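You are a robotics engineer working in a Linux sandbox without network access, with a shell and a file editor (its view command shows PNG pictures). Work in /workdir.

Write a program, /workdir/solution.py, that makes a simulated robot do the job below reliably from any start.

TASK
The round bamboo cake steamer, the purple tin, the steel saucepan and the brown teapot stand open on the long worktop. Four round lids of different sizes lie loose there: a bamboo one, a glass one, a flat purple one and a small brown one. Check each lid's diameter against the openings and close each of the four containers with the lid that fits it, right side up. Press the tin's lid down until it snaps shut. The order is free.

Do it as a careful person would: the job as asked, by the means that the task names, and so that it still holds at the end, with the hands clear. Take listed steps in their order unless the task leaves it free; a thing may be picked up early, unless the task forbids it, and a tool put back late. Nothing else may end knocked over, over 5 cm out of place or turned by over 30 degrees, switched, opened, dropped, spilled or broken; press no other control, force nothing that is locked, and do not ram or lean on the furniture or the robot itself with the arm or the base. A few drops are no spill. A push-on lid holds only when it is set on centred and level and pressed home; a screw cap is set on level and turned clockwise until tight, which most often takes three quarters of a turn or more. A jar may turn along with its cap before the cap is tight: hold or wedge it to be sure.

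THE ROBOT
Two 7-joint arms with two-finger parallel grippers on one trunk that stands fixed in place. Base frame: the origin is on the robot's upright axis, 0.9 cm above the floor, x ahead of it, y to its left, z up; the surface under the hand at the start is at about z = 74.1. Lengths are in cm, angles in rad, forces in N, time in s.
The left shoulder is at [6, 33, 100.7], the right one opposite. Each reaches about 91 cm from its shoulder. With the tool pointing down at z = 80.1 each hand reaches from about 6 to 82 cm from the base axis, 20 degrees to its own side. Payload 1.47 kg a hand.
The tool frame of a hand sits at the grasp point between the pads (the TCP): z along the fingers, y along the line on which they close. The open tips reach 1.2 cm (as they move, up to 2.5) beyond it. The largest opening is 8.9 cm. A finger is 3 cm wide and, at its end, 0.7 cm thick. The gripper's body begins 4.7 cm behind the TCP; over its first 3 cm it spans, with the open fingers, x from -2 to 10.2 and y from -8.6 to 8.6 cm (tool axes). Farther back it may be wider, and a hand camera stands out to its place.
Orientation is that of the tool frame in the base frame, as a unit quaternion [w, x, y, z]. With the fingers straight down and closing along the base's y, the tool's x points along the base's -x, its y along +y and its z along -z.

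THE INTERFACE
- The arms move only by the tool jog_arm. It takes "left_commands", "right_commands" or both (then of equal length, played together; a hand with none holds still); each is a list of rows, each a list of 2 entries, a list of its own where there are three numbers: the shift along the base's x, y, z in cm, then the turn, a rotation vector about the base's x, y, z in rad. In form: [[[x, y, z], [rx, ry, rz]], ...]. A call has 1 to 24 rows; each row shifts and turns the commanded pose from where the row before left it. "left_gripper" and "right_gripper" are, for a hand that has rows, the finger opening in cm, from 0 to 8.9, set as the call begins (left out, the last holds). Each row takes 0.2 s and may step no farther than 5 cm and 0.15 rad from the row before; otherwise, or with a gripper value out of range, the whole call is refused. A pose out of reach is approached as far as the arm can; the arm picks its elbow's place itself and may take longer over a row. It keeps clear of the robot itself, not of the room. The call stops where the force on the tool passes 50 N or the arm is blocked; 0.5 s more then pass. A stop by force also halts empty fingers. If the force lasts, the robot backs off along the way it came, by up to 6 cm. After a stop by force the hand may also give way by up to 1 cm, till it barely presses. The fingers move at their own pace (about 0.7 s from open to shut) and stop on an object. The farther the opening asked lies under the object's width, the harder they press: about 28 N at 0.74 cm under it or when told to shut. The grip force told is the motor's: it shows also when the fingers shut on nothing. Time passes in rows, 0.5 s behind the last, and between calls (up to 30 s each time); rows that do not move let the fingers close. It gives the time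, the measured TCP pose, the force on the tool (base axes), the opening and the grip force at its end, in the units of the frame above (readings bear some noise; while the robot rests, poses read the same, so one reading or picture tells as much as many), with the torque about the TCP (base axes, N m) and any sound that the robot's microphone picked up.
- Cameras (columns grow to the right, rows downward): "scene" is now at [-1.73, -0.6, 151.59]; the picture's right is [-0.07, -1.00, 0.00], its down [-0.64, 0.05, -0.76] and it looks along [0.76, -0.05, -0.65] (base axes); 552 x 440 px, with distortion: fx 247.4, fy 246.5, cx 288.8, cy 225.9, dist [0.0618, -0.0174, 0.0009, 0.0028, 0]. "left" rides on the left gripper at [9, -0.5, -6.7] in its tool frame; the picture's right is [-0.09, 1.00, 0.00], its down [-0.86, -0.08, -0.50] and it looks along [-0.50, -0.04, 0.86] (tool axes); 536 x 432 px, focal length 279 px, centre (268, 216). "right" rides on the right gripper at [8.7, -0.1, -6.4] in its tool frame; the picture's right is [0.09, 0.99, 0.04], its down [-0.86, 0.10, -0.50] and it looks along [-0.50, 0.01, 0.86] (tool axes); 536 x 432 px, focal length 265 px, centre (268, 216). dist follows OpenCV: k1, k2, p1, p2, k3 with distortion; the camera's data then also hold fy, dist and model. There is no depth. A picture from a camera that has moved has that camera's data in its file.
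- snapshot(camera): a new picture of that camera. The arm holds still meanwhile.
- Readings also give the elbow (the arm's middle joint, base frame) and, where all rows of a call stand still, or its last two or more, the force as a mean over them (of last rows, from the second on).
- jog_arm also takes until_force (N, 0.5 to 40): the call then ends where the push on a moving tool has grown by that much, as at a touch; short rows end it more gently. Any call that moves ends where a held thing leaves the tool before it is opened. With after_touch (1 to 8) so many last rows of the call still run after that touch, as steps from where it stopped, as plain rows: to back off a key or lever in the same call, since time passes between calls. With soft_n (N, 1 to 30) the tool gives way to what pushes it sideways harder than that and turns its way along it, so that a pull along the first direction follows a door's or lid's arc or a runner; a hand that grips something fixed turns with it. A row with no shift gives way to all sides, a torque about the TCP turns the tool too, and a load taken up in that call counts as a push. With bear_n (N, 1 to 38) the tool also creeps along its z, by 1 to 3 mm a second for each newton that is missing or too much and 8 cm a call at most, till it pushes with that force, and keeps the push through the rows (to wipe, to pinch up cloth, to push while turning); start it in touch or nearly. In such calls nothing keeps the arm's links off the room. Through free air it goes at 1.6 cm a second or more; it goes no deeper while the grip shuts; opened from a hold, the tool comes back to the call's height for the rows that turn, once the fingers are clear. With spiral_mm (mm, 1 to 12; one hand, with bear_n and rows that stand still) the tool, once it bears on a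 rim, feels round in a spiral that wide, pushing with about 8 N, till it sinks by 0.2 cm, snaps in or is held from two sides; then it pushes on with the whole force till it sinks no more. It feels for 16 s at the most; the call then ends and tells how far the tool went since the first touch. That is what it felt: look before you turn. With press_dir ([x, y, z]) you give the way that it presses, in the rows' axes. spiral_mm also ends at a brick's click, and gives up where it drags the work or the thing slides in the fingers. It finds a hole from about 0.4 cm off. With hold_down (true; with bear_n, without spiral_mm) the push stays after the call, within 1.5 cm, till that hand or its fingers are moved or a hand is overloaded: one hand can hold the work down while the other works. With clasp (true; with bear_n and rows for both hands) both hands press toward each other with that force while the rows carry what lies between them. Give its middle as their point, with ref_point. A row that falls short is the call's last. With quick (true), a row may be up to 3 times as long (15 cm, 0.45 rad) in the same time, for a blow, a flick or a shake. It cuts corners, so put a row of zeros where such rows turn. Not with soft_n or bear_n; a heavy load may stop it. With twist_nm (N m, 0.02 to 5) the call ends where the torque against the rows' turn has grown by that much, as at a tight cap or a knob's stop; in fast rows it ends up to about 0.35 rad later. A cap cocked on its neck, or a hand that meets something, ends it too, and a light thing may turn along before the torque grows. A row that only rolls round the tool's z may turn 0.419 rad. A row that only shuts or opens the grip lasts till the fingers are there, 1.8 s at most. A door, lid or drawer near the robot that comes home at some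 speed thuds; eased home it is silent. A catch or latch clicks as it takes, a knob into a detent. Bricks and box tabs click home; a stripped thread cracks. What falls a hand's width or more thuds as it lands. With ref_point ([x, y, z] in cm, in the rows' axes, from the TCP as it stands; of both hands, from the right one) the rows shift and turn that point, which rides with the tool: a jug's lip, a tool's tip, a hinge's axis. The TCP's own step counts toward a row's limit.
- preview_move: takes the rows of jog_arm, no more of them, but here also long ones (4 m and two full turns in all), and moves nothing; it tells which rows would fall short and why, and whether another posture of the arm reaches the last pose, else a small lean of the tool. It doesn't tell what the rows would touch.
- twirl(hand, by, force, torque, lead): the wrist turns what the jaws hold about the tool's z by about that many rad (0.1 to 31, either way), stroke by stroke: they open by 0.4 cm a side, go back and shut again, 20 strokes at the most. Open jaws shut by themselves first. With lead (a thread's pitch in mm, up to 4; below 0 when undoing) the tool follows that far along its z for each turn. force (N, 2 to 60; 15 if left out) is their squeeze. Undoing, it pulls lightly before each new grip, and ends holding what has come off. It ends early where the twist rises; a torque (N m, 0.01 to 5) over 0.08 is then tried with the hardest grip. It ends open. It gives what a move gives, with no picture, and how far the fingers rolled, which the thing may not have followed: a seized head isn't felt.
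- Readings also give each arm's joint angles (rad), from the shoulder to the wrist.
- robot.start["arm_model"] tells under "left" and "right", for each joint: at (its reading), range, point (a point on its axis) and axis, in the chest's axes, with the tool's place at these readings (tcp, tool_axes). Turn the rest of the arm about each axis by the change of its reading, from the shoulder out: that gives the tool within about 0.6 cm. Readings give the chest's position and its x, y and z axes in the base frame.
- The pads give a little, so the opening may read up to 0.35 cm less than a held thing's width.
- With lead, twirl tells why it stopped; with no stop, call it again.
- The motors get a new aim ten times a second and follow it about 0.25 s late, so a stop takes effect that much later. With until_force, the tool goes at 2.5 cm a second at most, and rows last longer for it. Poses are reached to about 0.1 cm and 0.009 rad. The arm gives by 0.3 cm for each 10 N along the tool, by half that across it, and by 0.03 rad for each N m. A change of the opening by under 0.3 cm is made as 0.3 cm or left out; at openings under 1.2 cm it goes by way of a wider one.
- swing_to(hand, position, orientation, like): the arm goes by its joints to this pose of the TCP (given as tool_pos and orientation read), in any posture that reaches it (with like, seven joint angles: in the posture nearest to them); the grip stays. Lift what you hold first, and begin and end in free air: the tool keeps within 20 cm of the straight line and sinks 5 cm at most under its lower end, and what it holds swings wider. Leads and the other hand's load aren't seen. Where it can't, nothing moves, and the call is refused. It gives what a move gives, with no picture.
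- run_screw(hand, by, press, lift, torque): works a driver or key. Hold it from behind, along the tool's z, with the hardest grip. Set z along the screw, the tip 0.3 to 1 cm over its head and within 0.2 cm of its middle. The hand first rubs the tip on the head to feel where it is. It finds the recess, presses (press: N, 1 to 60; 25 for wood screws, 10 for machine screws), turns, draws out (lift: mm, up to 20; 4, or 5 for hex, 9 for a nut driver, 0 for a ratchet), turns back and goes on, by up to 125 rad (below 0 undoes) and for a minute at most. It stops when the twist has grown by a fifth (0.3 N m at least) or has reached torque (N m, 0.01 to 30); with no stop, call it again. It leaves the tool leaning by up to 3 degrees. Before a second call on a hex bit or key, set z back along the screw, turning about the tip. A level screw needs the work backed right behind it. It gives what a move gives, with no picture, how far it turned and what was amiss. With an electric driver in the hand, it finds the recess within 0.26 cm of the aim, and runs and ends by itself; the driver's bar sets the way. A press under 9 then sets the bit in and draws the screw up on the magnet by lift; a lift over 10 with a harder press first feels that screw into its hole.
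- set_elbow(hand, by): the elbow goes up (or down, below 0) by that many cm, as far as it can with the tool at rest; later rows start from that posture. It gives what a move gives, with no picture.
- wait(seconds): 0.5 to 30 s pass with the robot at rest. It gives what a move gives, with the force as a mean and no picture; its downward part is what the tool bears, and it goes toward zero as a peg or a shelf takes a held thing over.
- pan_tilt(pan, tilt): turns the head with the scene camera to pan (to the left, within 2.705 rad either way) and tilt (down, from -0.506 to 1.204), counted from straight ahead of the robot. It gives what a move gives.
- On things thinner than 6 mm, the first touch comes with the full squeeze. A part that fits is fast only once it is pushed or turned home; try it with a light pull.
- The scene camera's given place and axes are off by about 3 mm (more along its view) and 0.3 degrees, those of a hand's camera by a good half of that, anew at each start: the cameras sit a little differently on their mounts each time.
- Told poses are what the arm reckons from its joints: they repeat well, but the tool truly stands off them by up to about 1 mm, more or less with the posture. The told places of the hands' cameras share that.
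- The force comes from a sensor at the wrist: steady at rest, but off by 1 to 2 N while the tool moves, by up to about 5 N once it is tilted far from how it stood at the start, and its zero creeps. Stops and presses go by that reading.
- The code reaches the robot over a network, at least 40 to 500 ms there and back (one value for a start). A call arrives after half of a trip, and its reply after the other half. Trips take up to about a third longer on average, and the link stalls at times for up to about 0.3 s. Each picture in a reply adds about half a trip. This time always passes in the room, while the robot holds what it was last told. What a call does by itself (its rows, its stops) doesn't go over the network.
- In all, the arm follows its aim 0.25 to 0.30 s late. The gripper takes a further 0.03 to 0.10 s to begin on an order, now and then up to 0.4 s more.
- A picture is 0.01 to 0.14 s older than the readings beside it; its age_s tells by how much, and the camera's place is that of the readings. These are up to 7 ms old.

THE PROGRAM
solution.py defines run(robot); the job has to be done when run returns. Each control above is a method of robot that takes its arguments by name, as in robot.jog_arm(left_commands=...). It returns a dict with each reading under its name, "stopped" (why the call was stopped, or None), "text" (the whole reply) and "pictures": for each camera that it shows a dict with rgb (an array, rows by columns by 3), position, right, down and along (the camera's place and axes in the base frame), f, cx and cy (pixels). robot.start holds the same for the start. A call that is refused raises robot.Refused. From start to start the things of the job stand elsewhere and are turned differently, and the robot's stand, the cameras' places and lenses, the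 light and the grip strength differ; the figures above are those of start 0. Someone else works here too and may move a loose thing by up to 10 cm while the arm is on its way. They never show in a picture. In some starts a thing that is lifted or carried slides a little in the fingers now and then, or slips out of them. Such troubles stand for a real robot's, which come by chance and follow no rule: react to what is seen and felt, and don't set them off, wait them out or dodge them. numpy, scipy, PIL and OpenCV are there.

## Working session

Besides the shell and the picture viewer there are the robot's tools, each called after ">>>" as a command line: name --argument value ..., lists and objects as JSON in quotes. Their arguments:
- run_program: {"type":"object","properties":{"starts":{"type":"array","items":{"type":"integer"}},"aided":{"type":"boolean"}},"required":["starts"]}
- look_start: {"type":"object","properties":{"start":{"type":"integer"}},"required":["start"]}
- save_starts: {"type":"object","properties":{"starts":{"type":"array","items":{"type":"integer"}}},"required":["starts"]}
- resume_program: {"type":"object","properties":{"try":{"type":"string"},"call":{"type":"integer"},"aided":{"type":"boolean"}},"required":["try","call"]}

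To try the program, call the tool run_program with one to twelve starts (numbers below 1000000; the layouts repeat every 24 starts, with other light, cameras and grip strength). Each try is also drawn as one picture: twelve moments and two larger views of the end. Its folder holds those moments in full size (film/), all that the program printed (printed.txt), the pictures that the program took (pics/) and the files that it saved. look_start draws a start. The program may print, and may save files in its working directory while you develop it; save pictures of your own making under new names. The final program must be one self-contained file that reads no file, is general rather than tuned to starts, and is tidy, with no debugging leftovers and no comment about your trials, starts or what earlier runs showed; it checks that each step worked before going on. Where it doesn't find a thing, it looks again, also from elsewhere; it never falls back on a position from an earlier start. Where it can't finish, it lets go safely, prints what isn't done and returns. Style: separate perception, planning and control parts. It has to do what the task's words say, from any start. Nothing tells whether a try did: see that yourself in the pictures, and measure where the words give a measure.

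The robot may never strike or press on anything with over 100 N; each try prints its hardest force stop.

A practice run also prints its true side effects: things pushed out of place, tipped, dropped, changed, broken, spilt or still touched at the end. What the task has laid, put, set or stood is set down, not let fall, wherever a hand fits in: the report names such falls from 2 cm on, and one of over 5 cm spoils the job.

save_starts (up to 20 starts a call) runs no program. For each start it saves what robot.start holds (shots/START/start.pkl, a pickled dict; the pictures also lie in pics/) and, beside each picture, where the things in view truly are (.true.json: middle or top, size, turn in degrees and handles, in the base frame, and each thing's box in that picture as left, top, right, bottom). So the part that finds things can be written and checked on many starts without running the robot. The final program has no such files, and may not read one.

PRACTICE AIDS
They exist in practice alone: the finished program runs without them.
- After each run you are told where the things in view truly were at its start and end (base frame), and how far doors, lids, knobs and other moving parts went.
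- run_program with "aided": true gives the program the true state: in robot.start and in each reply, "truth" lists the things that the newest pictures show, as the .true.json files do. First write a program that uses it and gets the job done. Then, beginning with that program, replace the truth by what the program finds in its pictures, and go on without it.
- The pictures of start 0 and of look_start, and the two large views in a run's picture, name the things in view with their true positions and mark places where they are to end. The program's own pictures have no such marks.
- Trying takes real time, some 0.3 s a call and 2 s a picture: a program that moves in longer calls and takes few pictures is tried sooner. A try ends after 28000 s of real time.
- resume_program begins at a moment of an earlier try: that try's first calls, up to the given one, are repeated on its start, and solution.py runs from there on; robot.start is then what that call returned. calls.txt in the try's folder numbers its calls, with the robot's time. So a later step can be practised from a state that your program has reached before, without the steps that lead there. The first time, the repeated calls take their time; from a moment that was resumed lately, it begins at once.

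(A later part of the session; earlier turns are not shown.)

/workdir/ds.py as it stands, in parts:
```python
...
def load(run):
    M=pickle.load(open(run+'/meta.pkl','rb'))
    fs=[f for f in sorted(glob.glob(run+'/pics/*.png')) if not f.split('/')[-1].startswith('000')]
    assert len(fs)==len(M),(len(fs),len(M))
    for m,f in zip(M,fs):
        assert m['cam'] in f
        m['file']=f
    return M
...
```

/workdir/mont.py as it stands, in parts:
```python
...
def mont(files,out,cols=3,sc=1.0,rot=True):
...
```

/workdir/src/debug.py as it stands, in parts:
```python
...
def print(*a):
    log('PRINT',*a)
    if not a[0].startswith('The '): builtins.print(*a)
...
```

```bash
cd /workdir && awk '$1>38 && $1<106' runs/014_start3/log.txt | grep -v notice_moves| cut -c1-220
```

```text
  45.1     . jog_a l [40.78 53.4  87.42] ytr [ 7.2 30.  -0.1] F [-0.1 -0.2  0.2] w 4.05 q [ 0.2 -0.4 -1.   2.8 -0.3  0.1 -0.4] e [ -2.  39. 129.]  approach<pick_up
  45.1   find bamboo lid l #13 approach<pick_up d [ 0.01  0.09 -0.09] err [-0.11 -0.3  -0.43] s 0.994 sup 0.96 cov 0.77 lean 0.0 0.0s
  49.1     . jog_a l [40.92 53.56 82.84] ytr [ 6.9 30.   0.1] F [-0.2 -0.1  0.1] w 4.05 q [ 0.7 -0.3 -1.4  2.8 -0.2 -0.1 -0.5] e [  3.  42. 129.]  approach<pick_up
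  49.1   find bamboo lid l #15 approach<pick_up d [0.03 0.02 0.02] err [-0.08 -0.29 -0.41] s 0.994 sup 1.00 cov 0.81 lean 0.0 0.0s
  49.1   find bamboo lid lll #15 approach<pick_up d [-0.01 -0.01 -0.  ] err [-0.09 -0.3  -0.41] s 0.994 sup 0.93 cov 0.82 lean 0.0 0.0s
  52.8     . jog_a l [40.9  53.56 81.27] ytr [ 6.9 30.   0.1] F [ 0.  -0.3  1.1] w 4.05 q [ 0.9 -0.3 -1.6  2.8 -0.1 -0.1 -0.5] e [  5.  43. 129.] TOUCH take<pick_up
  53.9     . jog_a l [40.87 53.56 81.5 ] ytr [ 6.9 30.   0.1] F [-0.1  0.  -0.2] w 4.05 q [ 0.9 -0.3 -1.6  2.8 -0.1 -0.1 -0.5] e [  5.  43. 129.]  take<pick_up
  55.9     . jog_a l [40.87 53.57 81.5 ] ytr [ 6.9 30.   0.1] F [-0.4  0.   0. ] w 0.82 q [ 0.9 -0.3 -1.6  2.8 -0.1 -0.1 -0.5] e [  5.  43. 129.]  take<pick_up
  55.9   find bamboo lid l #16 see_held_lid<pick_up d [-0.   -0.19 -0.  ] err [-0.09 -0.29 -0.42] s 0.994 sup 0.97 cov 0.70 lean 0.0 0.0s
  58.6     . jog_a l [40.82 53.55 82.28] ytr [ 6.9 30.   0.1] F [-0.2  0.1 -1.1] w 0.82 q [ 0.7 -0.3 -1.5  2.8 -0.1 -0.1 -0.5] e [  4.  42. 129.]  pick_up<close
  60.6     . jog_a l [40.84 53.54 85.33] ytr [ 6.9 30.   0.1] F [-0.1  0.1 -1.2] w 0.82 q [ 0.4 -0.3 -1.1  2.8 -0.2  0.  -0.4] e [  1.  40. 129.]  pick_up<close
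  60.6   find bamboo lid l #18 see_held_lid<pick_up d [-0.   -0.   -0.02] err [-0.12 -0.22 -0.44] s 0.994 sup 0.97 cov 0.70 lean 0.0 0.0s
  63.8     . jog_a l [ 40.83  53.51 103.6 ] ytr [ 6.9 30.   0.1] F [-0.4  0.1 -1.5] w 0.82 q [ 0.  -0.7 -0.6  2.6 -0.3  0.7 -0.2] e [-10.  37. 126.]  raise_lid<pick_up
  65.2     . jog_a l [ 40.84  53.52 103.5 ] ytr [ 6.9 30.   0.1] F [-0.4  0.  -1.3] w 0.82 q [ 0.  -0.7 -0.6  2.6 -0.3  0.7 -0.2] e [-10.  37. 126.]  raise_lid<place
  69.5     . jog_a l [ 67.32  31.18 103.5 ] ytr [-1.9 30.   0.1] F [ 0.  0. -1.] w 0.82 q [ 0.4  0.1 -0.4  1.9  0.1  0.6 -0.1] e [ 14.  32. 129.]  place<close
  73.2     . jog_a l [ 54.91  16.42 103.57] ytr [-1.8 29.9  0.3] F [-0.2  0.2 -1.2] w 0.82 q [ 0.5 -0.2 -0.1  2.2 -0.3  0.6  0.6] e [  6.  34. 130.]  sight<place
  73.2   find bamboo lid l #20 see_held_lid<sight d [-0.31  0.31 -0.36] err [-0.3   0.1  -0.09] s 0.994 sup 0.51 cov 0.37 lean 0.0 0.0s
  73.2   find steamer l #20 sight<place d [-0.31 -0.06 -0.03] err [-0.35 -0.32 -0.43] s 0.997 sup 1.00 cov 0.53 lean 0.0 0.0s
  75.7     . jog_a l [ 54.21  31.31 103.96] ytr [-1.9 29.9  0.1] F [-0.2 -0.2 -0.9] w 0.82 q [ 0.5 -0.4 -0.4  2.4 -0.3  0.6  0.2] e [  2.  38. 130.]  sight<place
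  75.7   find bamboo lid l #21 see_held_lid<sight d [ 0.03 -0.25 -0.3 ] err [-0.37 -0.16 -0.4 ] s 0.993 sup 0.89 cov 0.65 lean 0.0 0.0s
  75.7   find steamer l #21 sight<place d [-0.2  -0.04 -0.07] err [-0.24 -0.3  -0.47] s 0.997 sup 0.97 cov 0.41 lean 0.0 0.0s
  75.7   find steamer ll #21 sight<place d [-0.07 -0.01  0.02] err [-0.31 -0.31 -0.45] s 0.997 sup 0.99 cov 0.58 lean 0.0 0.0s
  78.3     . jog_a l [ 67.39  30.9  104.3 ] ytr [-1.9 29.9  0.1] F [-0.5  0.1 -1.2] w 0.82 q [ 0.5  0.1 -0.5  1.9  0.1  0.6 -0.1] e [ 14.  31. 129.]  lower_onto<lower_onto
  78.3   change steamer #22 0.01 off 0.4 h 15.1
  78.3   find bamboo lid l #23 see_held_lid<lower_onto d [ 0.    0.03 -0.03] err [-0.39 -0.14 -0.4 ] s 0.993 sup 0.93 cov 0.68 lean 0.0 0.0s
  82.9 !! jog_arm thud stopped in row 9 (left hand): the held thing left the tool; the commanded pose is now the measured one [] lower_onto<lower_onto
  82.9     . jog_a l [67.41 30.89 96.87] ytr [-1.8 29.9  0.3] F [-0.1  0.  -0.1] w 0.0 q [ 0.5  0.2 -0.5  2.   0.2  0.4 -0.1] e [ 16.  30. 129.] TOUCH lower_onto<lower_onto
  82.9 PRINT Closing the steamer, attempt 1: stopped in row 9 (left hand): the held thing left the tool; the commanded pose is now the measured one.
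  84.6     . jog_a l [ 67.36  30.91 104.34] ytr [-2.  30.   0.2] F [-0.3 -0.1 -0.2] w 0.0 q [ 0.5  0.1 -0.5  1.9  0.1  0.6 -0.1] e [ 14.  31. 129.]  raise_lid<recover
  88.0     . jog_a l [ 41.2   53.59 104.23] ytr [-2.  30.   0.2] F [ 0.  -0.1 -0.4] w 0.0 q [ 0.2 -0.7 -0.7  2.5 -0.3  0.8 -0.4] e [-10.  39. 125.]  recover<close
  93.7     . jog_a l [41.23 53.53 92.49] ytr [-2.  30.   0.2] F [-0.3 -0.2  0.3] w 0.0 q [ 0.2 -0.6 -0.9  2.7 -0.3  0.4 -0.5] e [ -6.  40. 127.]  recover<close
  98.9     . jog_a l [41.22 53.58 81.77] ytr [-1.9 30.   0.1] F [-0.1  0.   0. ] w 0.0 q [ 0.8 -0.4 -1.6  2.8 -0.1 -0.  -0.7] e [  3.  45. 128.]  recover<close
 100.9     . jog_a l [41.23 53.56 81.78] ytr [-2.  30.   0.2] F [-0.1 -0.1  0.1] w 4.01 q [ 0.8 -0.4 -1.6  2.8 -0.1 -0.  -0.7] e [  3.  45. 128.]  let_go<let_go
 103.2     . jog_a l [41.22 53.54 99.18] ytr [-2.  30.   0.2] F [-0.2 -0.3  0. ] w 4.01 q [ 0.2 -0.7 -0.8  2.6 -0.3  0.6 -0.4] e [ -9.  39. 126.]  recover<close
 105.6     . jog_a l [ 44.01  34.96 111.96] ytr [-0.1 29.7  0.1] F [-0.2  0.3 -0.2] w 8.87 q [ 0.2 -0.7 -0.2  2.4 -0.2  0.9  0.1] e [-10.  37. 126.]  travel<travel
 105.6     . jog_a r [ 44.   -35.06 112.05] ytr [-0.  29.8 -0.1] F [0.  0.  0.2] w 8.87 q [ 0.3 -0.8 -0.2  2.4 -0.2  1.   0.1] e [-10. -39. 125.]  travel<travel
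 105.6 MOVED steamer lid [68.0, 30.9, 99.1] [67.9, 30.9, 83.4] tilt 0 yaw -2.0 -2.0 survey<close
 105.6   find purple lid lrs #26 survey<close d [ 0.01 -0.01 -0.02] err [-0.   -0.19 -0.36] s 1.001 sup 0.80 cov 1.00 lean 0.0 0.1s
 105.6   find brown lid lrs #26 survey<close d [ 0.04 -0.03 -0.06] err [ 0.04 -0.33 -0.4 ] s 1.005 sup 0.62 cov 1.00 lean 0.0 0.4s
 105.6   find bamboo lid lrs #26 survey<close NONE [41.45 53.44 73.62] [67.9  30.9  80.82] 0.2s
 105.6   find bamboo lid lrs #26 survey<close NONE [60.    0.   74.14] [67.9  30.9  80.82] 0.2s
 105.6   find glass lid lrs #26 survey<close d [-0.   -0.04  0.02] err [ 0.05 -0.26 -0.33] s 1.000 sup 0.73 cov 1.00 lean 0.0 0.1s
 105.6   find steamer lrs #26 survey<close NONE [67.59 30.79 74.04] [67.9  31.1  74.48] 0.3s
 105.6   find steamer lrs #26 survey<close NONE [60.    0.   74.14] [67.9  31.1  74.48] 0.3s
 105.6   find saucepan lrs #26 survey<close d [ 0.22  0.09 -0.09] err [ 0.21 -0.1  -0.46] s 1.003 sup 0.93 cov 1.00 lean 0.0 0.0s
 105.6   find teapot lrs #26 survey<close d [ 0.02 -0.03 -0.07] err [ 0.13 -0.19 -0.4 ] s 0.996 sup 1.00 cov 1.00 lean 0.0 0.0s
 105.6   find tin lrs #26 survey<close d [ 0.34  0.06 -0.04] err [ 0.29 -0.17 -0.42] s 1.000 sup 0.71 cov 0.68 lean 0.0 0.0s
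```

```bash
cd /workdir && awk '$1>30 && $1<62' runs/014_start6/log.txt | grep -v notice_moves| cut -c1-200 | sed -E 's/ q \[.*\] / /'; echo; awk '$1>40 && $1<55' runs/014_start26/log.txt | grep -v notice_moves| cut -c1-200| sed -E 's/ q \[.*\] / /'
```

```text
  31.8     . jog_a l [46.04 42.03 85.06] ytr [-78.   29.5   0.2] F [-0.6  0.5  0.3] w 3.99  approach<pick_up
  31.8   find bamboo lid l #11 approach<pick_up d [ 0.   -0.02 -0.05] err [-0.17 -0.08  0.43] s 0.992 sup 1.00 cov 0.80 lean 0.0 0.0s
  31.8   find bamboo lid lll #11 approach<pick_up d [-0.01  0.01 -0.04] err [-0.18 -0.06  0.38] s 0.995 sup 1.00 cov 0.82 lean 0.0 0.0s
  35.3     . jog_a l [46.09 42.04 82.55] ytr [-78.   30.1   0.1] F [-0.2  0.6  0.2] w 3.99 TOUCH take<pick_up
  36.1     . jog_a l [46.08 42.06 82.73] ytr [-78.   30.1   0.1] F [-0.8  0.3 -0.1] w 3.99  take<pick_up
  37.9     . jog_a l [46.08 42.05 82.72] ytr [-78.   30.1   0.1] F [ 0.   0.3 -0.2] w 0.8  take<pick_up
  37.9   find bamboo lid l #12 see_held_lid<pick_up d [-0.1  -0.01 -0.02] err [-0.18 -0.07  0.36] s 0.995 sup 1.00 cov 0.70 lean 0.0 0.0s
  39.7     . jog_a l [46.05 42.   83.57] ytr [-78.   30.1   0.1] F [-0.8  0.5 -0.8] w 0.8  pick_up<close
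  41.5     . jog_a l [46.02 42.02 86.59] ytr [-78.   30.1   0.1] F [-0.7  0.7 -0.7] w 0.8  pick_up<close
  41.5   find bamboo lid l #14 see_held_lid<pick_up d [-0.    0.04 -0.04] err [-0.14 -0.07  0.36] s 0.995 sup 1.00 cov 0.70 lean 0.0 0.0s
  44.1     . jog_a l [ 46.06  42.06 104.17] ytr [-78.   30.1   0.1] F [-0.6  0.3 -0.8] w 0.8  raise_lid<pick_up
  45.1     . jog_a l [ 46.06  42.05 104.22] ytr [-78.   30.1   0.1] F [-0.5  0.6 -0.9] w 0.8  raise_lid<place
  48.6     . jog_a l [ 72.32  22.94 104.22] ytr [-8.8 30.4 -0.1] F [ 0.1  0.4 -0.8] w 0.8  place<close
  50.9     . jog_a l [ 58.15   9.88 104.28] ytr [-8.8 30.  -0.1] F [ 0.2  0.1 -0.5] w 0.8  sight<place
  50.9   find bamboo lid l #16 see_held_lid<sight d [-0.26 -0.2  -0.4 ] err [-0.19 -0.36  0.65] s 0.994 sup 0.51 cov 0.35 lean 0.0 0.0s
  50.9   find steamer l #16 sight<place d [-0.03  0.16  0.28] err [ 0.01 -0.17  0.22] s 1.000 sup 1.00 cov 0.58 lean 0.0 0.0s
  53.1     . jog_a l [ 59.3   25.21 104.62] ytr [-8.8 30.  -0.1] F [-0.1 -0.1 -0.7] w 0.8  sight<place
  53.1   find bamboo lid l #17 see_held_lid<sight d [ 0.09  0.17 -0.22] err [-0.15 -0.16  0.37] s 0.994 sup 0.96 cov 0.68 lean 0.0 0.0s
  53.1   find steamer l #17 sight<place d [0.08 0.13 0.14] err [ 0.11 -0.21  0.07] s 1.000 sup 1.00 cov 0.42 lean 0.0 0.0s
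  53.1   find steamer ll #17 sight<place d [-0.11  0.02  0.16] err [-0.   -0.19  0.23] s 1.000 sup 1.00 cov 0.62 lean 0.0 0.0s
  55.1     . jog_a l [ 72.42  23.09 104.84] ytr [-8.9 30.2 -0.1] F [ 0.3  0.1 -0.6] w 0.8  lower_onto<lower_onto
  55.1   change steamer #18 0.00 off 0.2 h 14.5
  55.1   find bamboo lid l #19 see_held_lid<lower_onto d [-0.01 -0.   -0.03] err [-0.13 -0.19  0.47] s 0.994 sup 1.00 cov 0.70 lean 0.0 0.0s
  60.2 !! jog_arm None stopped in row 12 (left hand): the held thing left the tool; the commanded pose is now the measured one [] lower_onto<lower_onto
  60.2     . jog_a l [72.35 23.17 93.72] ytr [-8.9 30.1 -0.1] F [ 0.3 -0.1  0.7] w 0.0 TOUCH lower_onto<lower_onto
  60.2 PRINT Closing the steamer, attempt 1: stopped in row 12 (left hand): the held thing left the tool; the commanded pose is now the measured one.

  43.3     . jog_a l [51.03 33.26 84.35] ytr [ 3.4 30.   0. ] F [-0.2  0.3 -0.1] w 4.05  approach<pick_up
  43.3   find bamboo lid l #15 approach<pick_up d [-0.05 -0.04  0.03] err [-0.03 -0.21  0.03] s 1.004 sup 0.99 cov 0.70 lean 0.0 0.0s
  43.3   find bamboo lid lll #15 approach<pick_up d [ 0.04  0.01 -0.01] err [ 0.01 -0.19  0.02] s 1.003 sup 0.97 cov 0.83 lean 0.0 0.0s
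  46.6     . jog_a l [50.91 33.23 82.28] ytr [ 2.8 29.9 -0. ] F [-0.3  0.7  1.5] w 4.0 TOUCH take<pick_up
  47.5     . jog_a l [50.88 33.08 82.44] ytr [ 2.7 29.9 -0.1] F [-0.4  0.4 -0.2] w 4.05  take<pick_up
  49.3     . jog_a l [50.89 33.11 82.46] ytr [ 2.8 29.9 -0. ] F [-0.8  0.3  0. ] w 0.79  take<pick_up
  49.3   find bamboo lid l #16 see_held_lid<pick_up d [ 0.   -0.28  0.03] err [-0.09 -0.28  0.05] s 1.003 sup 1.00 cov 0.71 lean 0.0 0.0s
  51.3     . jog_a l [50.92 33.18 83.28] ytr [ 2.7 29.9 -0. ] F [-0.2  0.2 -1.6] w 0.79  pick_up<close
  53.2 !! jog_arm None stopped in row 6 (left hand): the held thing left the tool; the commanded pose is now the measured one [] pick_up<close
  53.2     . jog_a l [50.9  33.12 86.13] ytr [ 2.9 30.2  0.2] F [-0.5  0.3 -0.3] w 0.0 TOUCH pick_up<close
  53.2 PRINT Closing the steamer, attempt 1: stopped in row 6 (left hand): the held thing left the tool; the commanded pose is now the measured one.
```

```bash
cd /workdir && awk '$1>110 && $1<172' runs/014_start5/log.txt | grep -v notice_moves| cut -c1-200 | sed -E 's/ q \[.*\] / /'
```

```text
 112.6     . jog_a r [ 48.94 -15.33  81.87] ytr [ 7.2 30.  -0.3] F [-0.6 -0.6  0.9] w 6.48  take<pick_up
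 114.6     . jog_a r [ 48.91 -15.34  81.86] ytr [ 7.1 29.9 -0.4] F [-0.4 -0.6  0.9] w 4.05  take<pick_up
 114.6   find glass lid r #34 see_held_lid<pick_up d [-0.02  0.09  0.  ] err [-0.01  0.03 -0.18] s 1.002 sup 0.94 cov 0.80 lean 0.0 0.0s
 117.2     . jog_a r [ 48.92 -15.35  82.62] ytr [ 7.1 29.9 -0.4] F [-0.4 -0.1 -2.3] w 4.05  pick_up<close
 118.8     . jog_a r [ 49.57 -13.49  83.29] ytr [ 7.1 29.9 -0.4] F [-0.6 -0.4 -2. ] w 4.05  pick_up<close
 120.8     . jog_a r [ 49.54 -13.48  86.28] ytr [ 7.  29.9 -0.3] F [-0.7 -0.3 -2.2] w 4.05  pick_up<close
 120.8   find glass lid r #36 see_held_lid<pick_up d [ 0.03  0.03 -0.03] err [-0.05  0.12 -0.16] s 1.002 sup 0.97 cov 0.80 lean 0.0 0.0s
 124.0     . jog_a r [ 49.52 -13.45 104.01] ytr [ 7.1 29.9 -0.4] F [-0.5 -0.4 -2.1] w 4.05  raise_lid<pick_up
 125.2     . jog_a r [ 49.54 -13.47 104.06] ytr [ 7.1 29.9 -0.4] F [-0.5 -0.4 -2.2] w 4.05  raise_lid<place
 128.1     . jog_a r [ 73.68 -25.13 104.07] ytr [ 6.5 30.1 -0.4] F [-0.6 -0.2 -2.1] w 4.05  place<close
 130.7     . jog_a r [ 60.89 -12.65 104.05] ytr [ 6.4 30.2 -0.4] F [-0.4 -0.4 -2.1] w 4.05  sight<place
 130.7   find glass lid r #38 see_held_lid<sight d [-0.08  0.34 -0.41] err [-0.06  0.28 -0.19] s 1.001 sup 0.81 cov 0.79 lean 0.0 0.0s
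 130.7   find saucepan r #38 sight<place d [-0.08  0.12 -0.02] err [-0.15  0.01 -0.15] s 1.001 sup 1.00 cov 0.69 lean 0.0 0.0s
 133.3     . jog_a r [ 60.94 -26.91 104.47] ytr [ 6.5 30.1 -0.4] F [-0.7  0.  -2.1] w 4.05  sight<place
 133.3   find glass lid r #39 see_held_lid<sight d [ 0.01  0.38 -0.08] err [-0.01  0.6  -0.15] s 1.001 sup 0.48 cov 0.67 lean 0.0 0.0s
 133.3   find saucepan r #39 sight<place d [-0.    0.09 -0.08] err [-0.07 -0.01 -0.21] s 1.001 sup 0.95 cov 0.51 lean 0.0 0.0s
 133.3   find saucepan rr #39 sight<place d [-0.04  0.    0.02] err [-0.12 -0.01 -0.2 ] s 1.002 sup 0.98 cov 0.72 lean 0.0 0.0s
 135.8     . jog_a r [ 73.68 -25.79 104.53] ytr [ 6.5 30.1 -0.4] F [-0.7 -0.2 -1.7] w 4.05  lower_onto<lower_onto
 135.8   change saucepan #40 0.01 off 0.1 h 13.0
 135.8   find glass lid r #41 see_held_lid<lower_onto d [-0.03  0.02 -0.01] err [-0.    0.64 -0.1 ] s 1.001 sup 0.46 cov 0.72 lean 0.0 0.0s
 141.7     . jog_a r [ 73.67 -25.86  94.42] ytr [ 6.5 30.1 -0.4] F [-0.5 -0.3 -2. ] w 4.05  lower_onto<lower_onto
 141.7   find glass lid r #42 see_held_lid<lower_onto d [-0.02  0.05 -0.02] err [-0.04  0.62 -0.13] s 1.001 sup 0.48 cov 0.73 lean 0.0 0.0s
 141.7   change saucepan #43 0.04 off 0.1 h 2.8
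 144.3     . jog_a r [ 73.73 -25.84  92.45] ytr [ 6.4 30.1 -0.4] F [-0.7 -0.3 -2.2] w 4.05  lower_onto<lower_onto
 145.6     . jog_a r [ 73.64 -25.88  92.35] ytr [ 6.5 30.2 -0.5] F [-0.5 -0.4 -2.1] w 4.05  lower_onto<lower_onto
 147.5     . jog_a r [ 73.73 -25.79  91.91] ytr [ 6.6 30.2 -0.3] F [ 0.2  1.2 -0.5] w 4.05 TOUCH lower_onto<lower_onto
 147.5 SEAT glass lid False believed [0.03 0.08 0.93] true [-0.12 -0.63 12.08] 6
 149.8     . jog_a r [ 73.7  -25.85 104.57] ytr [ 6.5 30.1 -0.4] F [-0.4 -0.4 -2.3] w 4.05  raise_lid<place
 151.0     . jog_a r [ 73.7  -25.87 104.53] ytr [ 6.5 30.1 -0.4] F [-0.7 -0.4 -2.2] w 4.05  place<close
 153.8     . jog_a r [ 60.96 -13.22 104.6 ] ytr [ 6.9 30.1 -0.4] F [-0.6 -0.4 -2.3] w 4.05  sight<place
 153.8   find glass lid r #45 see_held_lid<sight d [-0.05 -0.06  0.03] err [-0.1   0.6  -0.12] s 1.001 sup 0.47 cov 0.71 lean 0.0 0.0s
 153.8   find saucepan r #45 sight<place d [-0.07 -0.1   0.03] err [-0.08  0.07 -0.16] s 1.002 sup 1.00 cov 0.69 lean 0.0 0.0s
 156.4     . jog_a r [ 61.09 -27.4  104.63] ytr [ 6.9 30.1 -0.4] F [-0.6 -0.2 -2.1] w 4.05  sight<place
 156.4   find glass lid r #46 see_held_lid<sight d [-0.    0.02 -0.03] err [-0.08  0.64 -0.13] s 1.001 sup 0.48 cov 0.69 lean 0.0 0.0s
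 156.4   find saucepan r #46 sight<place d [-0.01 -0.11 -0.05] err [-0.02  0.06 -0.25] s 1.001 sup 0.94 cov 0.51 lean 0.0 0.0s
 156.4   find saucepan rr #46 sight<place d [-0.04 -0.01  0.05] err [-0.06  0.05 -0.2 ] s 1.002 sup 0.97 cov 0.73 lean 0.0 0.0s
 158.9     . jog_a r [ 73.69 -25.87 104.55] ytr [ 6.9 30.1 -0.4] F [-0.8 -0.1 -2.1] w 4.05  lower_onto<lower_onto
 158.9   change saucepan #47 0.01 off 0.1 h 13.0
 158.9   find glass lid r #48 see_held_lid<lower_onto d [-0.01 -0.01  0.03] err [-0.09  0.56 -0.07] s 1.001 sup 0.45 cov 0.72 lean 0.0 0.0s
 164.8     . jog_a r [ 73.74 -25.95  94.39] ytr [ 6.9 30.1 -0.4] F [-0.7 -0.2 -2. ] w 4.05  lower_onto<lower_onto
 164.8   find glass lid r #49 see_held_lid<lower_onto d [-0.02  0.05  0.07] err [-0.06  0.63 -0.17] s 1.001 sup 0.48 cov 0.73 lean 0.0 0.0s
 164.8   change saucepan #50 0.05 off 0.1 h 2.9
 167.3     . jog_a r [ 73.72 -25.88  92.38] ytr [ 7.  30.  -0.5] F [-0.6 -0.5 -2.1] w 4.05  lower_onto<lower_onto
 168.8     . jog_a r [ 73.76 -25.96  92.22] ytr [ 7.  30.  -0.5] F [-0.6 -0.5 -2.1] w 4.05  lower_onto<lower_onto
 170.6     . jog_a r [ 73.74 -25.93  91.95] ytr [ 7.1 30.3 -0.2] F [-0.4  0.9 -2.5] w 4.05 TOUCH lower_onto<lower_onto
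 170.6 SEAT glass lid False believed [0.01 0.06 1.06] true [-0.02 -0.55 12.08] 6
```

```bash
cd /workdir && ls runs/014_start3/pics | head -60 | tr '\n' ' '; cat mont.py; cat runs/014_start3/calls.txt | sed -n 40,62p | cut -c1-200
```

```text
000_left.json 000_left.png 000_right.json 000_right.png 000_scene.json 000_scene.png 005_left.json 005_left.png 006_right.json 006_right.png 007_scene.json 007_scene.png 009_left.json 009_left.png 010_right.json 010_right.png 011_scene.json 011_scene.png 015_scene.json 015_scene.png 016_left.json 016_left.png 019_scene.json 019_scene.png 020_left.json 020_left.png 023_scene.json 023_scene.png 024_left.json 024_left.png 027_scene.json 027_scene.png 028_left.json 028_left.png 030_scene.json 030_scene.png 031_left.json 031_left.png 036_left.json 036_left.png 037_scene.json 037_scene.png 040_left.json 040_left.png 046_scene.json 046_scene.png 048_left.json 048_left.png 051_left.json 051_left.png 053_scene.json 053_scene.png 054_left.json 054_left.png 067_left.json 067_left.png 068_right.json 068_right.png 069_scene.json 069_scene.png import sys,cv2,numpy as np
def mont(files,out,cols=3,sc=1.0,rot=True):
    ims=[]
    for f in files:
        im=cv2.imread(f) if isinstance(f,str) else f
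        if rot and isinstance(f,str) and ('_left' in f or '_right' in f): im=cv2.rotate(im,cv2.ROTATE_180)
        if sc!=1: im=cv2.resize(im,None,fx=sc,fy=sc,interpolation=cv2.INTER_CUBIC if sc>1 else cv2.INTER_AREA)
        im=np.ascontiguousarray(im)
        if isinstance(f,str): cv2.putText(im,f.split('/')[-1][:-4],(5,18),0,0.55,(0,0,255),1)
        ims.append(im)
    H=max(i.shape[0] for i in ims);W=max(i.shape[1] for i in ims)
    ims=[cv2.copyMakeBorder(i,0,H-i.shape[0],0,W-i.shape[1],cv2.BORDER_CONSTANT) for i in ims]
    cols=min(cols,len(ims))
    while len(ims)%cols: ims.append(np.zeros_like(ims[0]))
    cv2.imwrite(out,np.vstack([np.hstack(ims[i:i+cols]) for i in range(0,len(ims),cols)]))
if __name__=='__main__':
    mont(sys.argv[4:],sys.argv[1],int(sys.argv[2]),float(sys.argv[3]))
40 73.2 s jog_arm
41 73.5 s snapshot
42 75.7 s jog_arm
43 76.0 s snapshot
44 78.3 s jog_arm
45 78.6 s snapshot
46 79.1 s snapshot
47 82.9 s jog_arm
48 84.6 s jog_arm
49 88.0 s jog_arm
50 93.7 s jog_arm
51 98.9 s jog_arm
52 100.9 s jog_arm
53 103.2 s jog_arm
54 105.6 s jog_arm
55 105.9 s snapshot
56 106.4 s snapshot
57 106.9 s snapshot
58 111.8 s jog_arm
59 112.1 s snapshot
60 112.6 s snapshot
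61 113.1 s snapshot
62 118.8 s jog_arm
```

```bash
cd /workdir && python - <<'E'
import cv2
from mont import mont
fs=['runs/014_start3/pics/%s_left.png'%n for n in ('031','040','048','054')]
ims=[cv2.resize(cv2.imread(f)[250:432,180:400],None,fx=3,fy=3,interpolation=cv2.INTER_CUBIC) for f in fs]
mont(ims,'v/slide.png',2,1,rot=False)
E
```

```text
(no output)
```

View /workdir/v/slide.png

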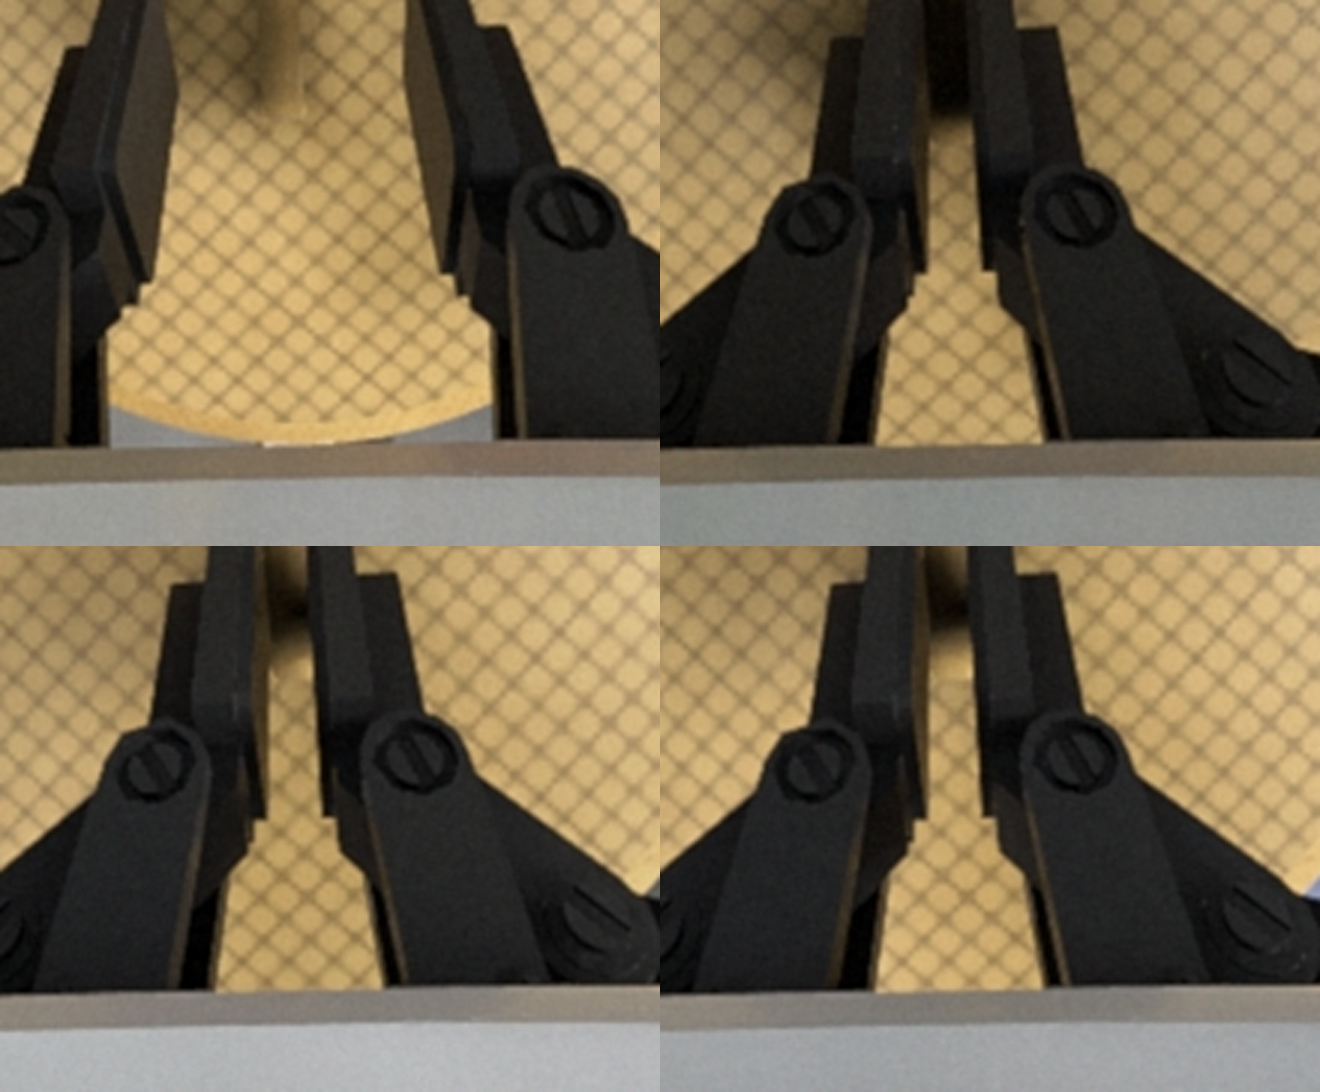

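```bash
cd /workdir && cat > sl.py <<'E'
import pickle,sys,numpy as np
from scipy.spatial.transform import Rotation as R
np.set_printoptions(precision=2,suppress=True,linewidth=200)
for run in sys.argv[1:]:
    M=pickle.load(open(f'runs/{run}/meta.pkl','rb'))
    seqs=[];cur=None
    for m in M:
        if not m['held']: cur=None; continue
        if m['cam']=='scene': continue
        n=m['held'][0]; h=m['cam']
        if n=='tin lid' and h=='right': continue
        if cur is None: cur=[]; seqs.append((n,cur))
        s=m['state']; q=s[h+'_orientation']; A=R.from_quat([*q[1:],q[0]]).as_matrix()
        t=m['truth'][n]
        cur.append((s['time_s'],(np.array(t['centre'])-s[h+'_tool_pos'])@A,t['centre'][2]-s[h+'_tool_pos'][2],t['tilt'],m['tag'].split('<')[1],s[h+'_grip_width'],s[h+'_grip_force']))
    for n,c in seqs:
        d=max(np.linalg.norm(x[1]-c[0][1]) for x in c)
        if d>0.25:
            print(run,n)
            for x in c[:11]: print('   %.1f'%(x[0]-c[0][0]),x[1]-c[0][1],'dz %.2f'%(x[2]-c[0][2]),*x[3:])
E
python sl.py $(ls runs | grep 014_)
```

```text
014_start1 teapot lid
   0.0 [0. 0. 0.] dz 0.00 0 pick_up 1.96 28.2
   3.8 [-0.04  0.01 -0.03] dz 0.01 0 pick_up 1.96 27.7
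   13.0 [-0.08 -0.29 -0.11] dz 0.05 1 sight 1.96 28.4
   15.0 [-0.19 -0.23 -0.01] dz -0.09 1 sight 1.96 28.1
   17.1 [-0.12 -0.21 -0.01] dz -0.05 1 lower_onto 1.96 28.4
   21.3 [-0.14 -0.17 -0.05] dz -0.03 1 lower_onto 1.96 27.7
014_start10 saucepan lid
   0.0 [0. 0. 0.] dz 0.00 0 pick_up 4.08 27.0
   6.0 [-0.1   0.01 -0.03] dz -0.02 0 pick_up 4.08 27.4
   15.9 [-0.17  0.11 -0.04] dz -0.05 0 sight 4.08 27.3
   18.2 [-0.21  0.18 -0.04] dz -0.07 0 sight 4.08 26.4
   20.7 [-0.24  0.13 -0.03] dz -0.09 0 lower_onto 4.08 26.3
   25.9 [-0.16  0.11  0.07] dz -0.14 0 lower_onto 4.08 27.1
014_start11 saucepan lid
   0.0 [0. 0. 0.] dz 0.00 0 pick_up 4.03 28.3
   6.1 [-0.36 -0.03  0.28] dz -0.42 1 pick_up 4.03 27.9
   16.0 [-0.61 -0.05  0.32] dz -0.58 2 sight 4.03 27.5
   18.2 [-0.59 -0.06  0.35] dz -0.60 2 sight 4.03 27.9
   20.4 [-0.66 -0.04  0.39] dz -0.67 2 lower_onto 4.03 28.0
   26.0 [-0.57  0.06  0.36] dz -0.60 2 lower_onto 4.03 28.0
014_start2 saucepan lid
   0.0 [0. 0. 0.] dz 0.00 0 pick_up 4.08 27.5
   6.2 [ 0.08 -0.01  0.  ] dz 0.04 0 pick_up 4.08 28.2
   16.0 [ 0.17 -0.1  -0.  ] dz 0.09 0 sight 4.08 27.4
   18.1 [ 0.21 -0.05  0.04] dz 0.07 0 sight 4.08 28.2
   20.5 [ 0.26 -0.14 -0.02] dz 0.14 0 lower_onto 4.08 27.8
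   26.0 [ 0.16 -0.08 -0.02] dz 0.09 0 lower_onto 4.08 27.7
014_start26 steamer lid
   0.0 [0. 0. 0.] dz 0.00 0 pick_up 0.79 28.1
   4.0 [ 0.    0.14 -0.04] dz 0.04 0 pick_up 0.79 28.0
   12.8 [-0.01  0.08 -0.08] dz 0.06 0 sight 0.79 27.8
   15.1 [-0.08  0.11 -0.04] dz 0.00 0 sight 0.79 28.1
   17.2 [-0.21  0.12  0.18] dz -0.26 0 lower_onto 0.79 28.4
   23.0 [-0.16  0.15  0.19] dz -0.24 0 lower_onto 0.79 28.0
014_start26 saucepan lid
   0.0 [0. 0. 0.] dz 0.00 0 pick_up 4.05 27.4
   6.7 [-0.03 -0.06 -0.05] dz 0.03 0 pick_up 4.05 27.8
   16.2 [-0.29  0.11  0.47] dz -0.55 3 sight 4.05 27.7
   18.4 [-0.23  0.    0.34] dz -0.41 3 sight 4.05 27.9
   21.2 [-0.32  0.2   0.46] dz -0.56 7 lower_onto 4.05 27.1
   26.4 [-0.34  0.17  0.48] dz -0.59 7 lower_onto 4.05 27.3
   36.7 [-0.4   0.19  0.45] dz -0.59 6 sight 4.05 27.3
   38.8 [-0.41  0.28  0.43] dz -0.58 6 sight 4.05 27.9
   40.9 [-0.35  0.31  0.47] dz -0.58 6 lower_onto 4.05 27.7
   46.1 [-0.36  0.18  0.44] dz -0.56 6 lower_onto 4.05 27.5
   56.7 [-0.37  0.19  0.46] dz -0.58 6 sight 4.05 27.7
014_start26 saucepan lid
   0.0 [0. 0. 0.] dz 0.00 0 pick_up 4.05 27.8
   3.7 [-0.07  0.06 -0.04] dz 0.00 0 pick_up 4.05 28.3
   13.1 [ 0.01 -0.02 -0.11] dz 0.10 0 sight 4.05 28.4
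   15.2 [-0.46 -0.12  0.51] dz -0.67 3 sight 4.05 28.4
   17.3 [-0.43 -0.08  0.44] dz -0.60 3 lower_onto 4.05 28.1
   22.4 [-0.44 -0.03  0.49] dz -0.64 3 lower_onto 4.05 28.6
   33.0 [-0.61 -0.32  0.48] dz -0.72 7 sight 4.05 27.3
   35.1 [-0.58 -0.24  0.52] dz -0.74 7 sight 4.05 27.6
   37.2 [-0.66 -0.16  0.45] dz -0.72 7 lower_onto 4.05 27.1
   42.2 [-0.64 -0.32  0.5 ] dz -0.75 7 lower_onto 4.05 27.0
   52.5 [-0.59 -0.33  0.48] dz -0.71 7 sight 4.05 26.9
014_start26 saucepan lid
   0.0 [0. 0. 0.] dz 0.00 0 pick_up 4.07 27.4
   3.7 [0.07 0.04 0.05] dz -0.01 0 pick_up 4.07 27.5
   12.7 [-0.33 -0.1   0.36] dz -0.48 4 sight 4.07 27.6
   14.8 [-0.31 -0.15  0.46] dz -0.55 4 sight 4.05 27.4
   16.9 [-0.34 -0.09  0.47] dz -0.58 4 lower_onto 4.05 27.5
   21.9 [-0.3  -0.14  0.4 ] dz -0.50 4 lower_onto 4.05 27.4
   32.4 [-0.36 -0.18  0.5 ] dz -0.62 7 sight 4.05 26.7
   34.6 [-0.44 -0.28  0.47] dz -0.63 9 sight 4.0 26.8
   37.5 [-0.38 -0.35  0.49] dz -0.61 9 lower_onto 4.0 26.3
   42.7 [-0.33 -0.34  0.5 ] dz -0.60 9 lower_onto 4.0 26.8
   53.2 [-0.36 -0.31  0.44] dz -0.56 9 sight 4.0 26.8
014_start26 saucepan lid
   0.0 [0. 0. 0.] dz 0.00 0 pick_up 4.05 27.8
   4.9 [-0.01 -0.09 -0.05] dz 0.04 0 pick_up 4.05 28.1
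   13.8 [-0.41  0.02  0.41] dz -0.56 1 sight 4.05 28.0
   15.9 [-0.41  0.02  0.48] dz -0.62 1 sight 4.05 27.9
   18.0 [-0.32 -0.09  0.34] dz -0.46 1 lower_onto 4.05 27.6
   23.3 [-0.4  -0.04  0.46] dz -0.60 1 lower_onto 4.05 28.4
014_start26 teapot lid
   0.0 [0. 0. 0.] dz 0.00 0 pick_up 1.96 28.4
   4.4 [ 0.01  0.04 -0.02] dz 0.02 0 pick_up 1.96 28.2
   13.3 [-0.33  0.03  0.59] dz -0.67 1 sight 1.91 27.3
   15.3 [-0.28  0.14  0.55] dz -0.62 1 sight 1.91 27.6
   17.2 [-0.32  0.    0.61] dz -0.69 1 lower_onto 1.91 28.4
   21.3 [-0.32  0.09  0.55] dz -0.63 1 lower_onto 1.91 28.1
014_start3 steamer lid
   0.0 [0. 0. 0.] dz 0.00 0 pick_up 0.82 27.8
   4.7 [ 0.05  0.07 -0.05] dz 0.07 0 pick_up 0.82 27.9
   17.3 [-0.46  0.08  0.51] dz -0.67 3 sight 0.82 27.6
   19.8 [-0.37  0.05  0.55] dz -0.66 3 sight 0.82 27.7
   22.4 [-0.37  0.04  0.59] dz -0.70 3 lower_onto 0.82 27.8
014_start5 steamer lid
   0.0 [0. 0. 0.] dz 0.00 0 pick_up 0.81 27.9
   4.7 [0.01 0.01 0.04] dz -0.03 0 pick_up 0.81 28.0
   15.7 [-0.1   0.13 -0.  ] dz -0.05 0 sight 0.81 27.7
   18.4 [-0.04  0.05  0.06] dz -0.07 0 sight 0.81 27.7
   21.0 [-0.08  0.02  0.01] dz -0.05 0 lower_onto 0.81 27.9
   27.6 [-0.38  0.05  0.47] dz -0.60 1 lower_onto 0.81 28.4
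014_start5 saucepan lid
   0.0 [0. 0. 0.] dz 0.00 0 pick_up 4.05 27.5
   6.2 [0.04 0.07 0.05] dz -0.02 0 pick_up 4.05 27.8
   16.1 [-0.18 -0.12  0.35] dz -0.39 2 sight 4.05 27.5
   18.7 [-0.27 -0.19  0.43] dz -0.51 6 sight 4.05 27.6
   21.2 [-0.34 -0.17  0.46] dz -0.57 6 lower_onto 4.05 26.8
   27.1 [-0.32 -0.24  0.46] dz -0.56 6 lower_onto 4.05 27.4
   39.2 [-0.3  -0.19  0.45] dz -0.54 6 sight 4.05 27.5
   41.8 [-0.34 -0.18  0.46] dz -0.57 6 sight 4.05 27.2
   44.3 [-0.35 -0.25  0.48] dz -0.59 6 lower_onto 4.05 27.4
   50.2 [-0.31 -0.23  0.32] dz -0.43 6 lower_onto 4.05 27.3
   62.3 [-0.35 -0.24  0.41] dz -0.53 6 sight 4.05 27.2
014_start6 steamer lid
   0.0 [0. 0. 0.] dz 0.00 0 pick_up 0.8 27.8
   3.6 [-0.07  0.03  0.04] dz -0.07 0 pick_up 0.8 28.0
   13.0 [-0.47  0.03  0.61] dz -0.76 1 sight 0.8 28.1
   15.2 [-0.39  0.05  0.58] dz -0.70 1 sight 0.8 27.6
   17.2 [-0.49  0.04  0.67] dz -0.82 1 lower_onto 0.8 27.9
014_start6 saucepan lid
   0.0 [0. 0. 0.] dz 0.00 0 pick_up 4.07 27.5
   5.0 [-0.02 -0.02 -0.09] dz 0.07 0 pick_up 4.07 28.0
   13.3 [-0.37  0.14  0.42] dz -0.55 3 sight 4.03 27.6
   15.4 [-0.4   0.11  0.37] dz -0.52 3 sight 4.03 27.9
   18.2 [-0.38  0.05  0.38] dz -0.52 3 lower_onto 4.03 28.4
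   23.2 [-0.34  0.11  0.4 ] dz -0.52 3 lower_onto 4.03 27.5
014_start7 saucepan lid
   0.0 [0. 0. 0.] dz 0.00 0 pick_up 4.09 21.3
   6.8 [-0.08 -0.01 -0.04] dz -0.01 0 pick_up 4.09 21.9
   17.8 [-0.33  0.06  0.31] dz -0.44 2 sight 4.09 21.8
   20.6 [-0.34  0.06  0.33] dz -0.46 2 sight 4.09 22.7
   23.5 [-0.34 -0.02  0.35] dz -0.48 2 lower_onto 4.09 22.1
   29.8 [-0.38  0.02  0.26] dz -0.42 2 lower_onto 4.09 22.1
014_start7 teapot lid
   0.0 [0. 0. 0.] dz 0.00 0 pick_up 1.99 21.8
   5.4 [-0.01  0.05  0.05] dz -0.05 0 pick_up 1.99 22.2
   16.6 [ 0.07  0.07 -0.01] dz 0.04 1 sight 1.96 21.9
   19.2 [ 0.01 -0.01  0.03] dz -0.02 0 sight 1.96 22.1
   21.9 [-0.06  0.09  0.03] dz -0.06 1 lower_onto 1.96 21.5
   27.2 [-0.04  0.04  0.08] dz -0.09 1 lower_onto 1.96 21.6
   41.7 [0.04 0.06 0.02] dz 0.00 0 sight 1.96 21.5
   44.5 [-0.02  0.14 -0.  ] dz -0.01 0 sight 1.96 21.9
   47.1 [-0.04  0.07  0.04] dz -0.06 0 lower_onto 1.96 21.9
   52.4 [-0.05  0.08  0.05] dz -0.07 0 lower_onto 1.96 21.5
   66.9 [-0.05  0.   -0.03] dz 0.00 0 sight 1.96 21.5
```

```bash
cd /workdir && cat > solution.py <<'E'
import numpy as np
def run(robot):
    def show(tag):
        r=robot.snapshot(camera='left'); w=robot.wait(seconds=0.5)
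        t=[t for t in r['truth'] if t['name']=='steamer lid'][0]
        print(tag,w['time_s'],np.round(np.array(t['centre'])-w['left_tool_pos'],2),t['tilt'],t['foot_top_z'],w['left_grip_width'],w['left_grip_force'],w['stopped'])
        return t
    print(show('a'))
    for i in range(10):
        robot.wait(seconds=2.5); show(i)
    for i in range(4):
        r=robot.jog_arm(left_commands=[[[0,0,-1],[0,0,0]]]*3,until_force=6); print(r['stopped']); show('down')
E
```

```text
(no output)
```

>>> resume_program --try "014_start3" --call 44 --aided true

```text
start 3: the program ran to its end; ended at 146 s after 44 calls; force stops 0; side effects: steamer lid was dropped, not set down; steamer lid was not pressed home; picture: runs/015_start3/film.png
truly, at the start (base frame, cm): steamer lid middle [40.6, 48.4, 77.0], turned 5.0 degrees; bamboo steamer middle [67.9, 31.1, 78.0], turned -74.0 degrees; purple milk powder tin middle [75.7, 8.7, 82.9], turned 94.0 degrees; teapot lid middle [59.5, 12.8, 76.5], turned 176.0 degrees; teapot middle [51.0, -22.6, 80.4], turned -72.0 degrees; saucepan lid middle [49.0, -5.0, 77.4], turned -84.0 degrees; saucepan middle [85.0, -9.3, 79.3], turned -1.0 degrees; tin lid middle [44.6, 16.6, 75.1], turned -84.0 degrees
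truly, at the end (base frame, cm): steamer lid middle [67.8, 31.0, 83.4], turned -2.0 degrees; bamboo steamer middle [67.9, 31.1, 78.0], turned -74.0 degrees; purple milk powder tin middle [75.7, 8.7, 82.9], turned 94.0 degrees; teapot lid middle [59.5, 12.8, 76.5], turned 176.0 degrees; teapot middle [51.0, -22.6, 80.4], turned -72.0 degrees; saucepan lid middle [49.0, -5.0, 77.4], turned -84.0 degrees; saucepan middle [85.0, -9.3, 79.3], turned -1.0 degrees; blunt wok scraper middle [64.0, 49.6, 75.4], turned 21.0 degrees; tin lid middle [44.6, 16.6, 75.1], turned -84.0 degrees; spray bottle middle [59.0, 64.7, 88.0], turned -88.0 degrees; measuring jug middle [64.4, -39.3, 81.7], turned -92.0 degrees; top drawer middle [55.1, 16.8, 61.4], slid to 0.0 (shut 0.0, open 38.0); yellow dish soap bottle middle [77.8, 65.3, 83.1], turned -36.0 degrees; dish rack middle [99.5, 13.8, 80.2], turned -84.0 degrees; grey rag middle [101.1, 43.3, 75.9], its own corners [[99.2, 52.6, 74.6], [95.7, 44.8, 74.6], [98.8, 31.8, 74.6], [107.1, 45.3, 74.8]], 40% lying open
truly, parts that move: spray bottle trigger turns from 0 (shut) to 20 (open) degrees: -0 at the start, -0 to -0 on the way, -0 at the end; dish soap pump slides from 0 (shut) to 13 (open) mm: -0 at the start, -0 to -0 on the way, -0 at the end; right sink cupboard door turns from 0 (shut) to 88 (open) degrees: 0 at the start, 0 to 0 on the way, 0 at the end; top drawer slides from 0 (shut) to 380 (open) mm: 0 at the start, 0 to 0 on the way, 0 at the end
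a 80.1 [ 0.59 -0.01 -5.17] 3 [96.0, 102.2] 0.82 27.6 None
{'name': 'steamer lid', 'centre': [68.0, 30.9, 99.1], 'size': [20.0, 20.0, 5.1], 'yaw': -2.0, 'tilt': 3, 'foot_top_z': [96.0, 102.2], 'handles': [[68.1, 30.9, 101.5]]}
0 85.2 [ 0.59  0.09 -5.16] 3 [96.0, 102.2] 0.82 28.1 None
1 90.3 [ 0.59 -0.01 -5.16] 3 [96.0, 102.2] 0.82 27.4 None
2 95.4 [ 0.59 -0.01 -5.16] 3 [96.0, 102.2] 0.82 27.9 None
3 100.5 [ 0.59 -0.01 -5.16] 3 [96.0, 102.2] 0.82 27.8 None
4 105.6 [ 0.59  0.09 -5.16] 3 [96.0, 102.2] 0.82 28.0 None
5 110.7 [ 0.59  0.09 -5.16] 3 [96.0, 102.2] 0.82 28.3 None
6 115.8 [ 0.58 -0.01 -5.16] 3 [96.0, 102.2] 0.82 28.3 None
7 120.9 [ 0.59 -0.01 -5.16] 3 [96.0, 102.2] 0.82 27.7 None
8 126.0 [ 0.58  0.09 -5.16] 3 [96.0, 102.2] 0.82 28.0 None
9 131.1 [ 0.59  0.09 -5.16] 3 [96.0, 102.2] 0.82 28.2 None
None
down 134.9 [ 0.52  0.1  -5.17] 3 [93.0, 99.2] 0.82 27.4 None
None
down 138.7 [ 0.53  0.01 -5.16] 3 [89.9, 96.2] 0.82 28.3 None
stopped in row 2 (left hand): the held thing left the tool; the commanded pose is now the measured one
down 141.9 [  0.41   0.09 -13.17] 0 [80.8, 85.9] 0.0 21.3 None
None
down 145.7 [  0.45   0.1  -10.13] 0 [80.8, 85.9] 0.0 20.3 None
```

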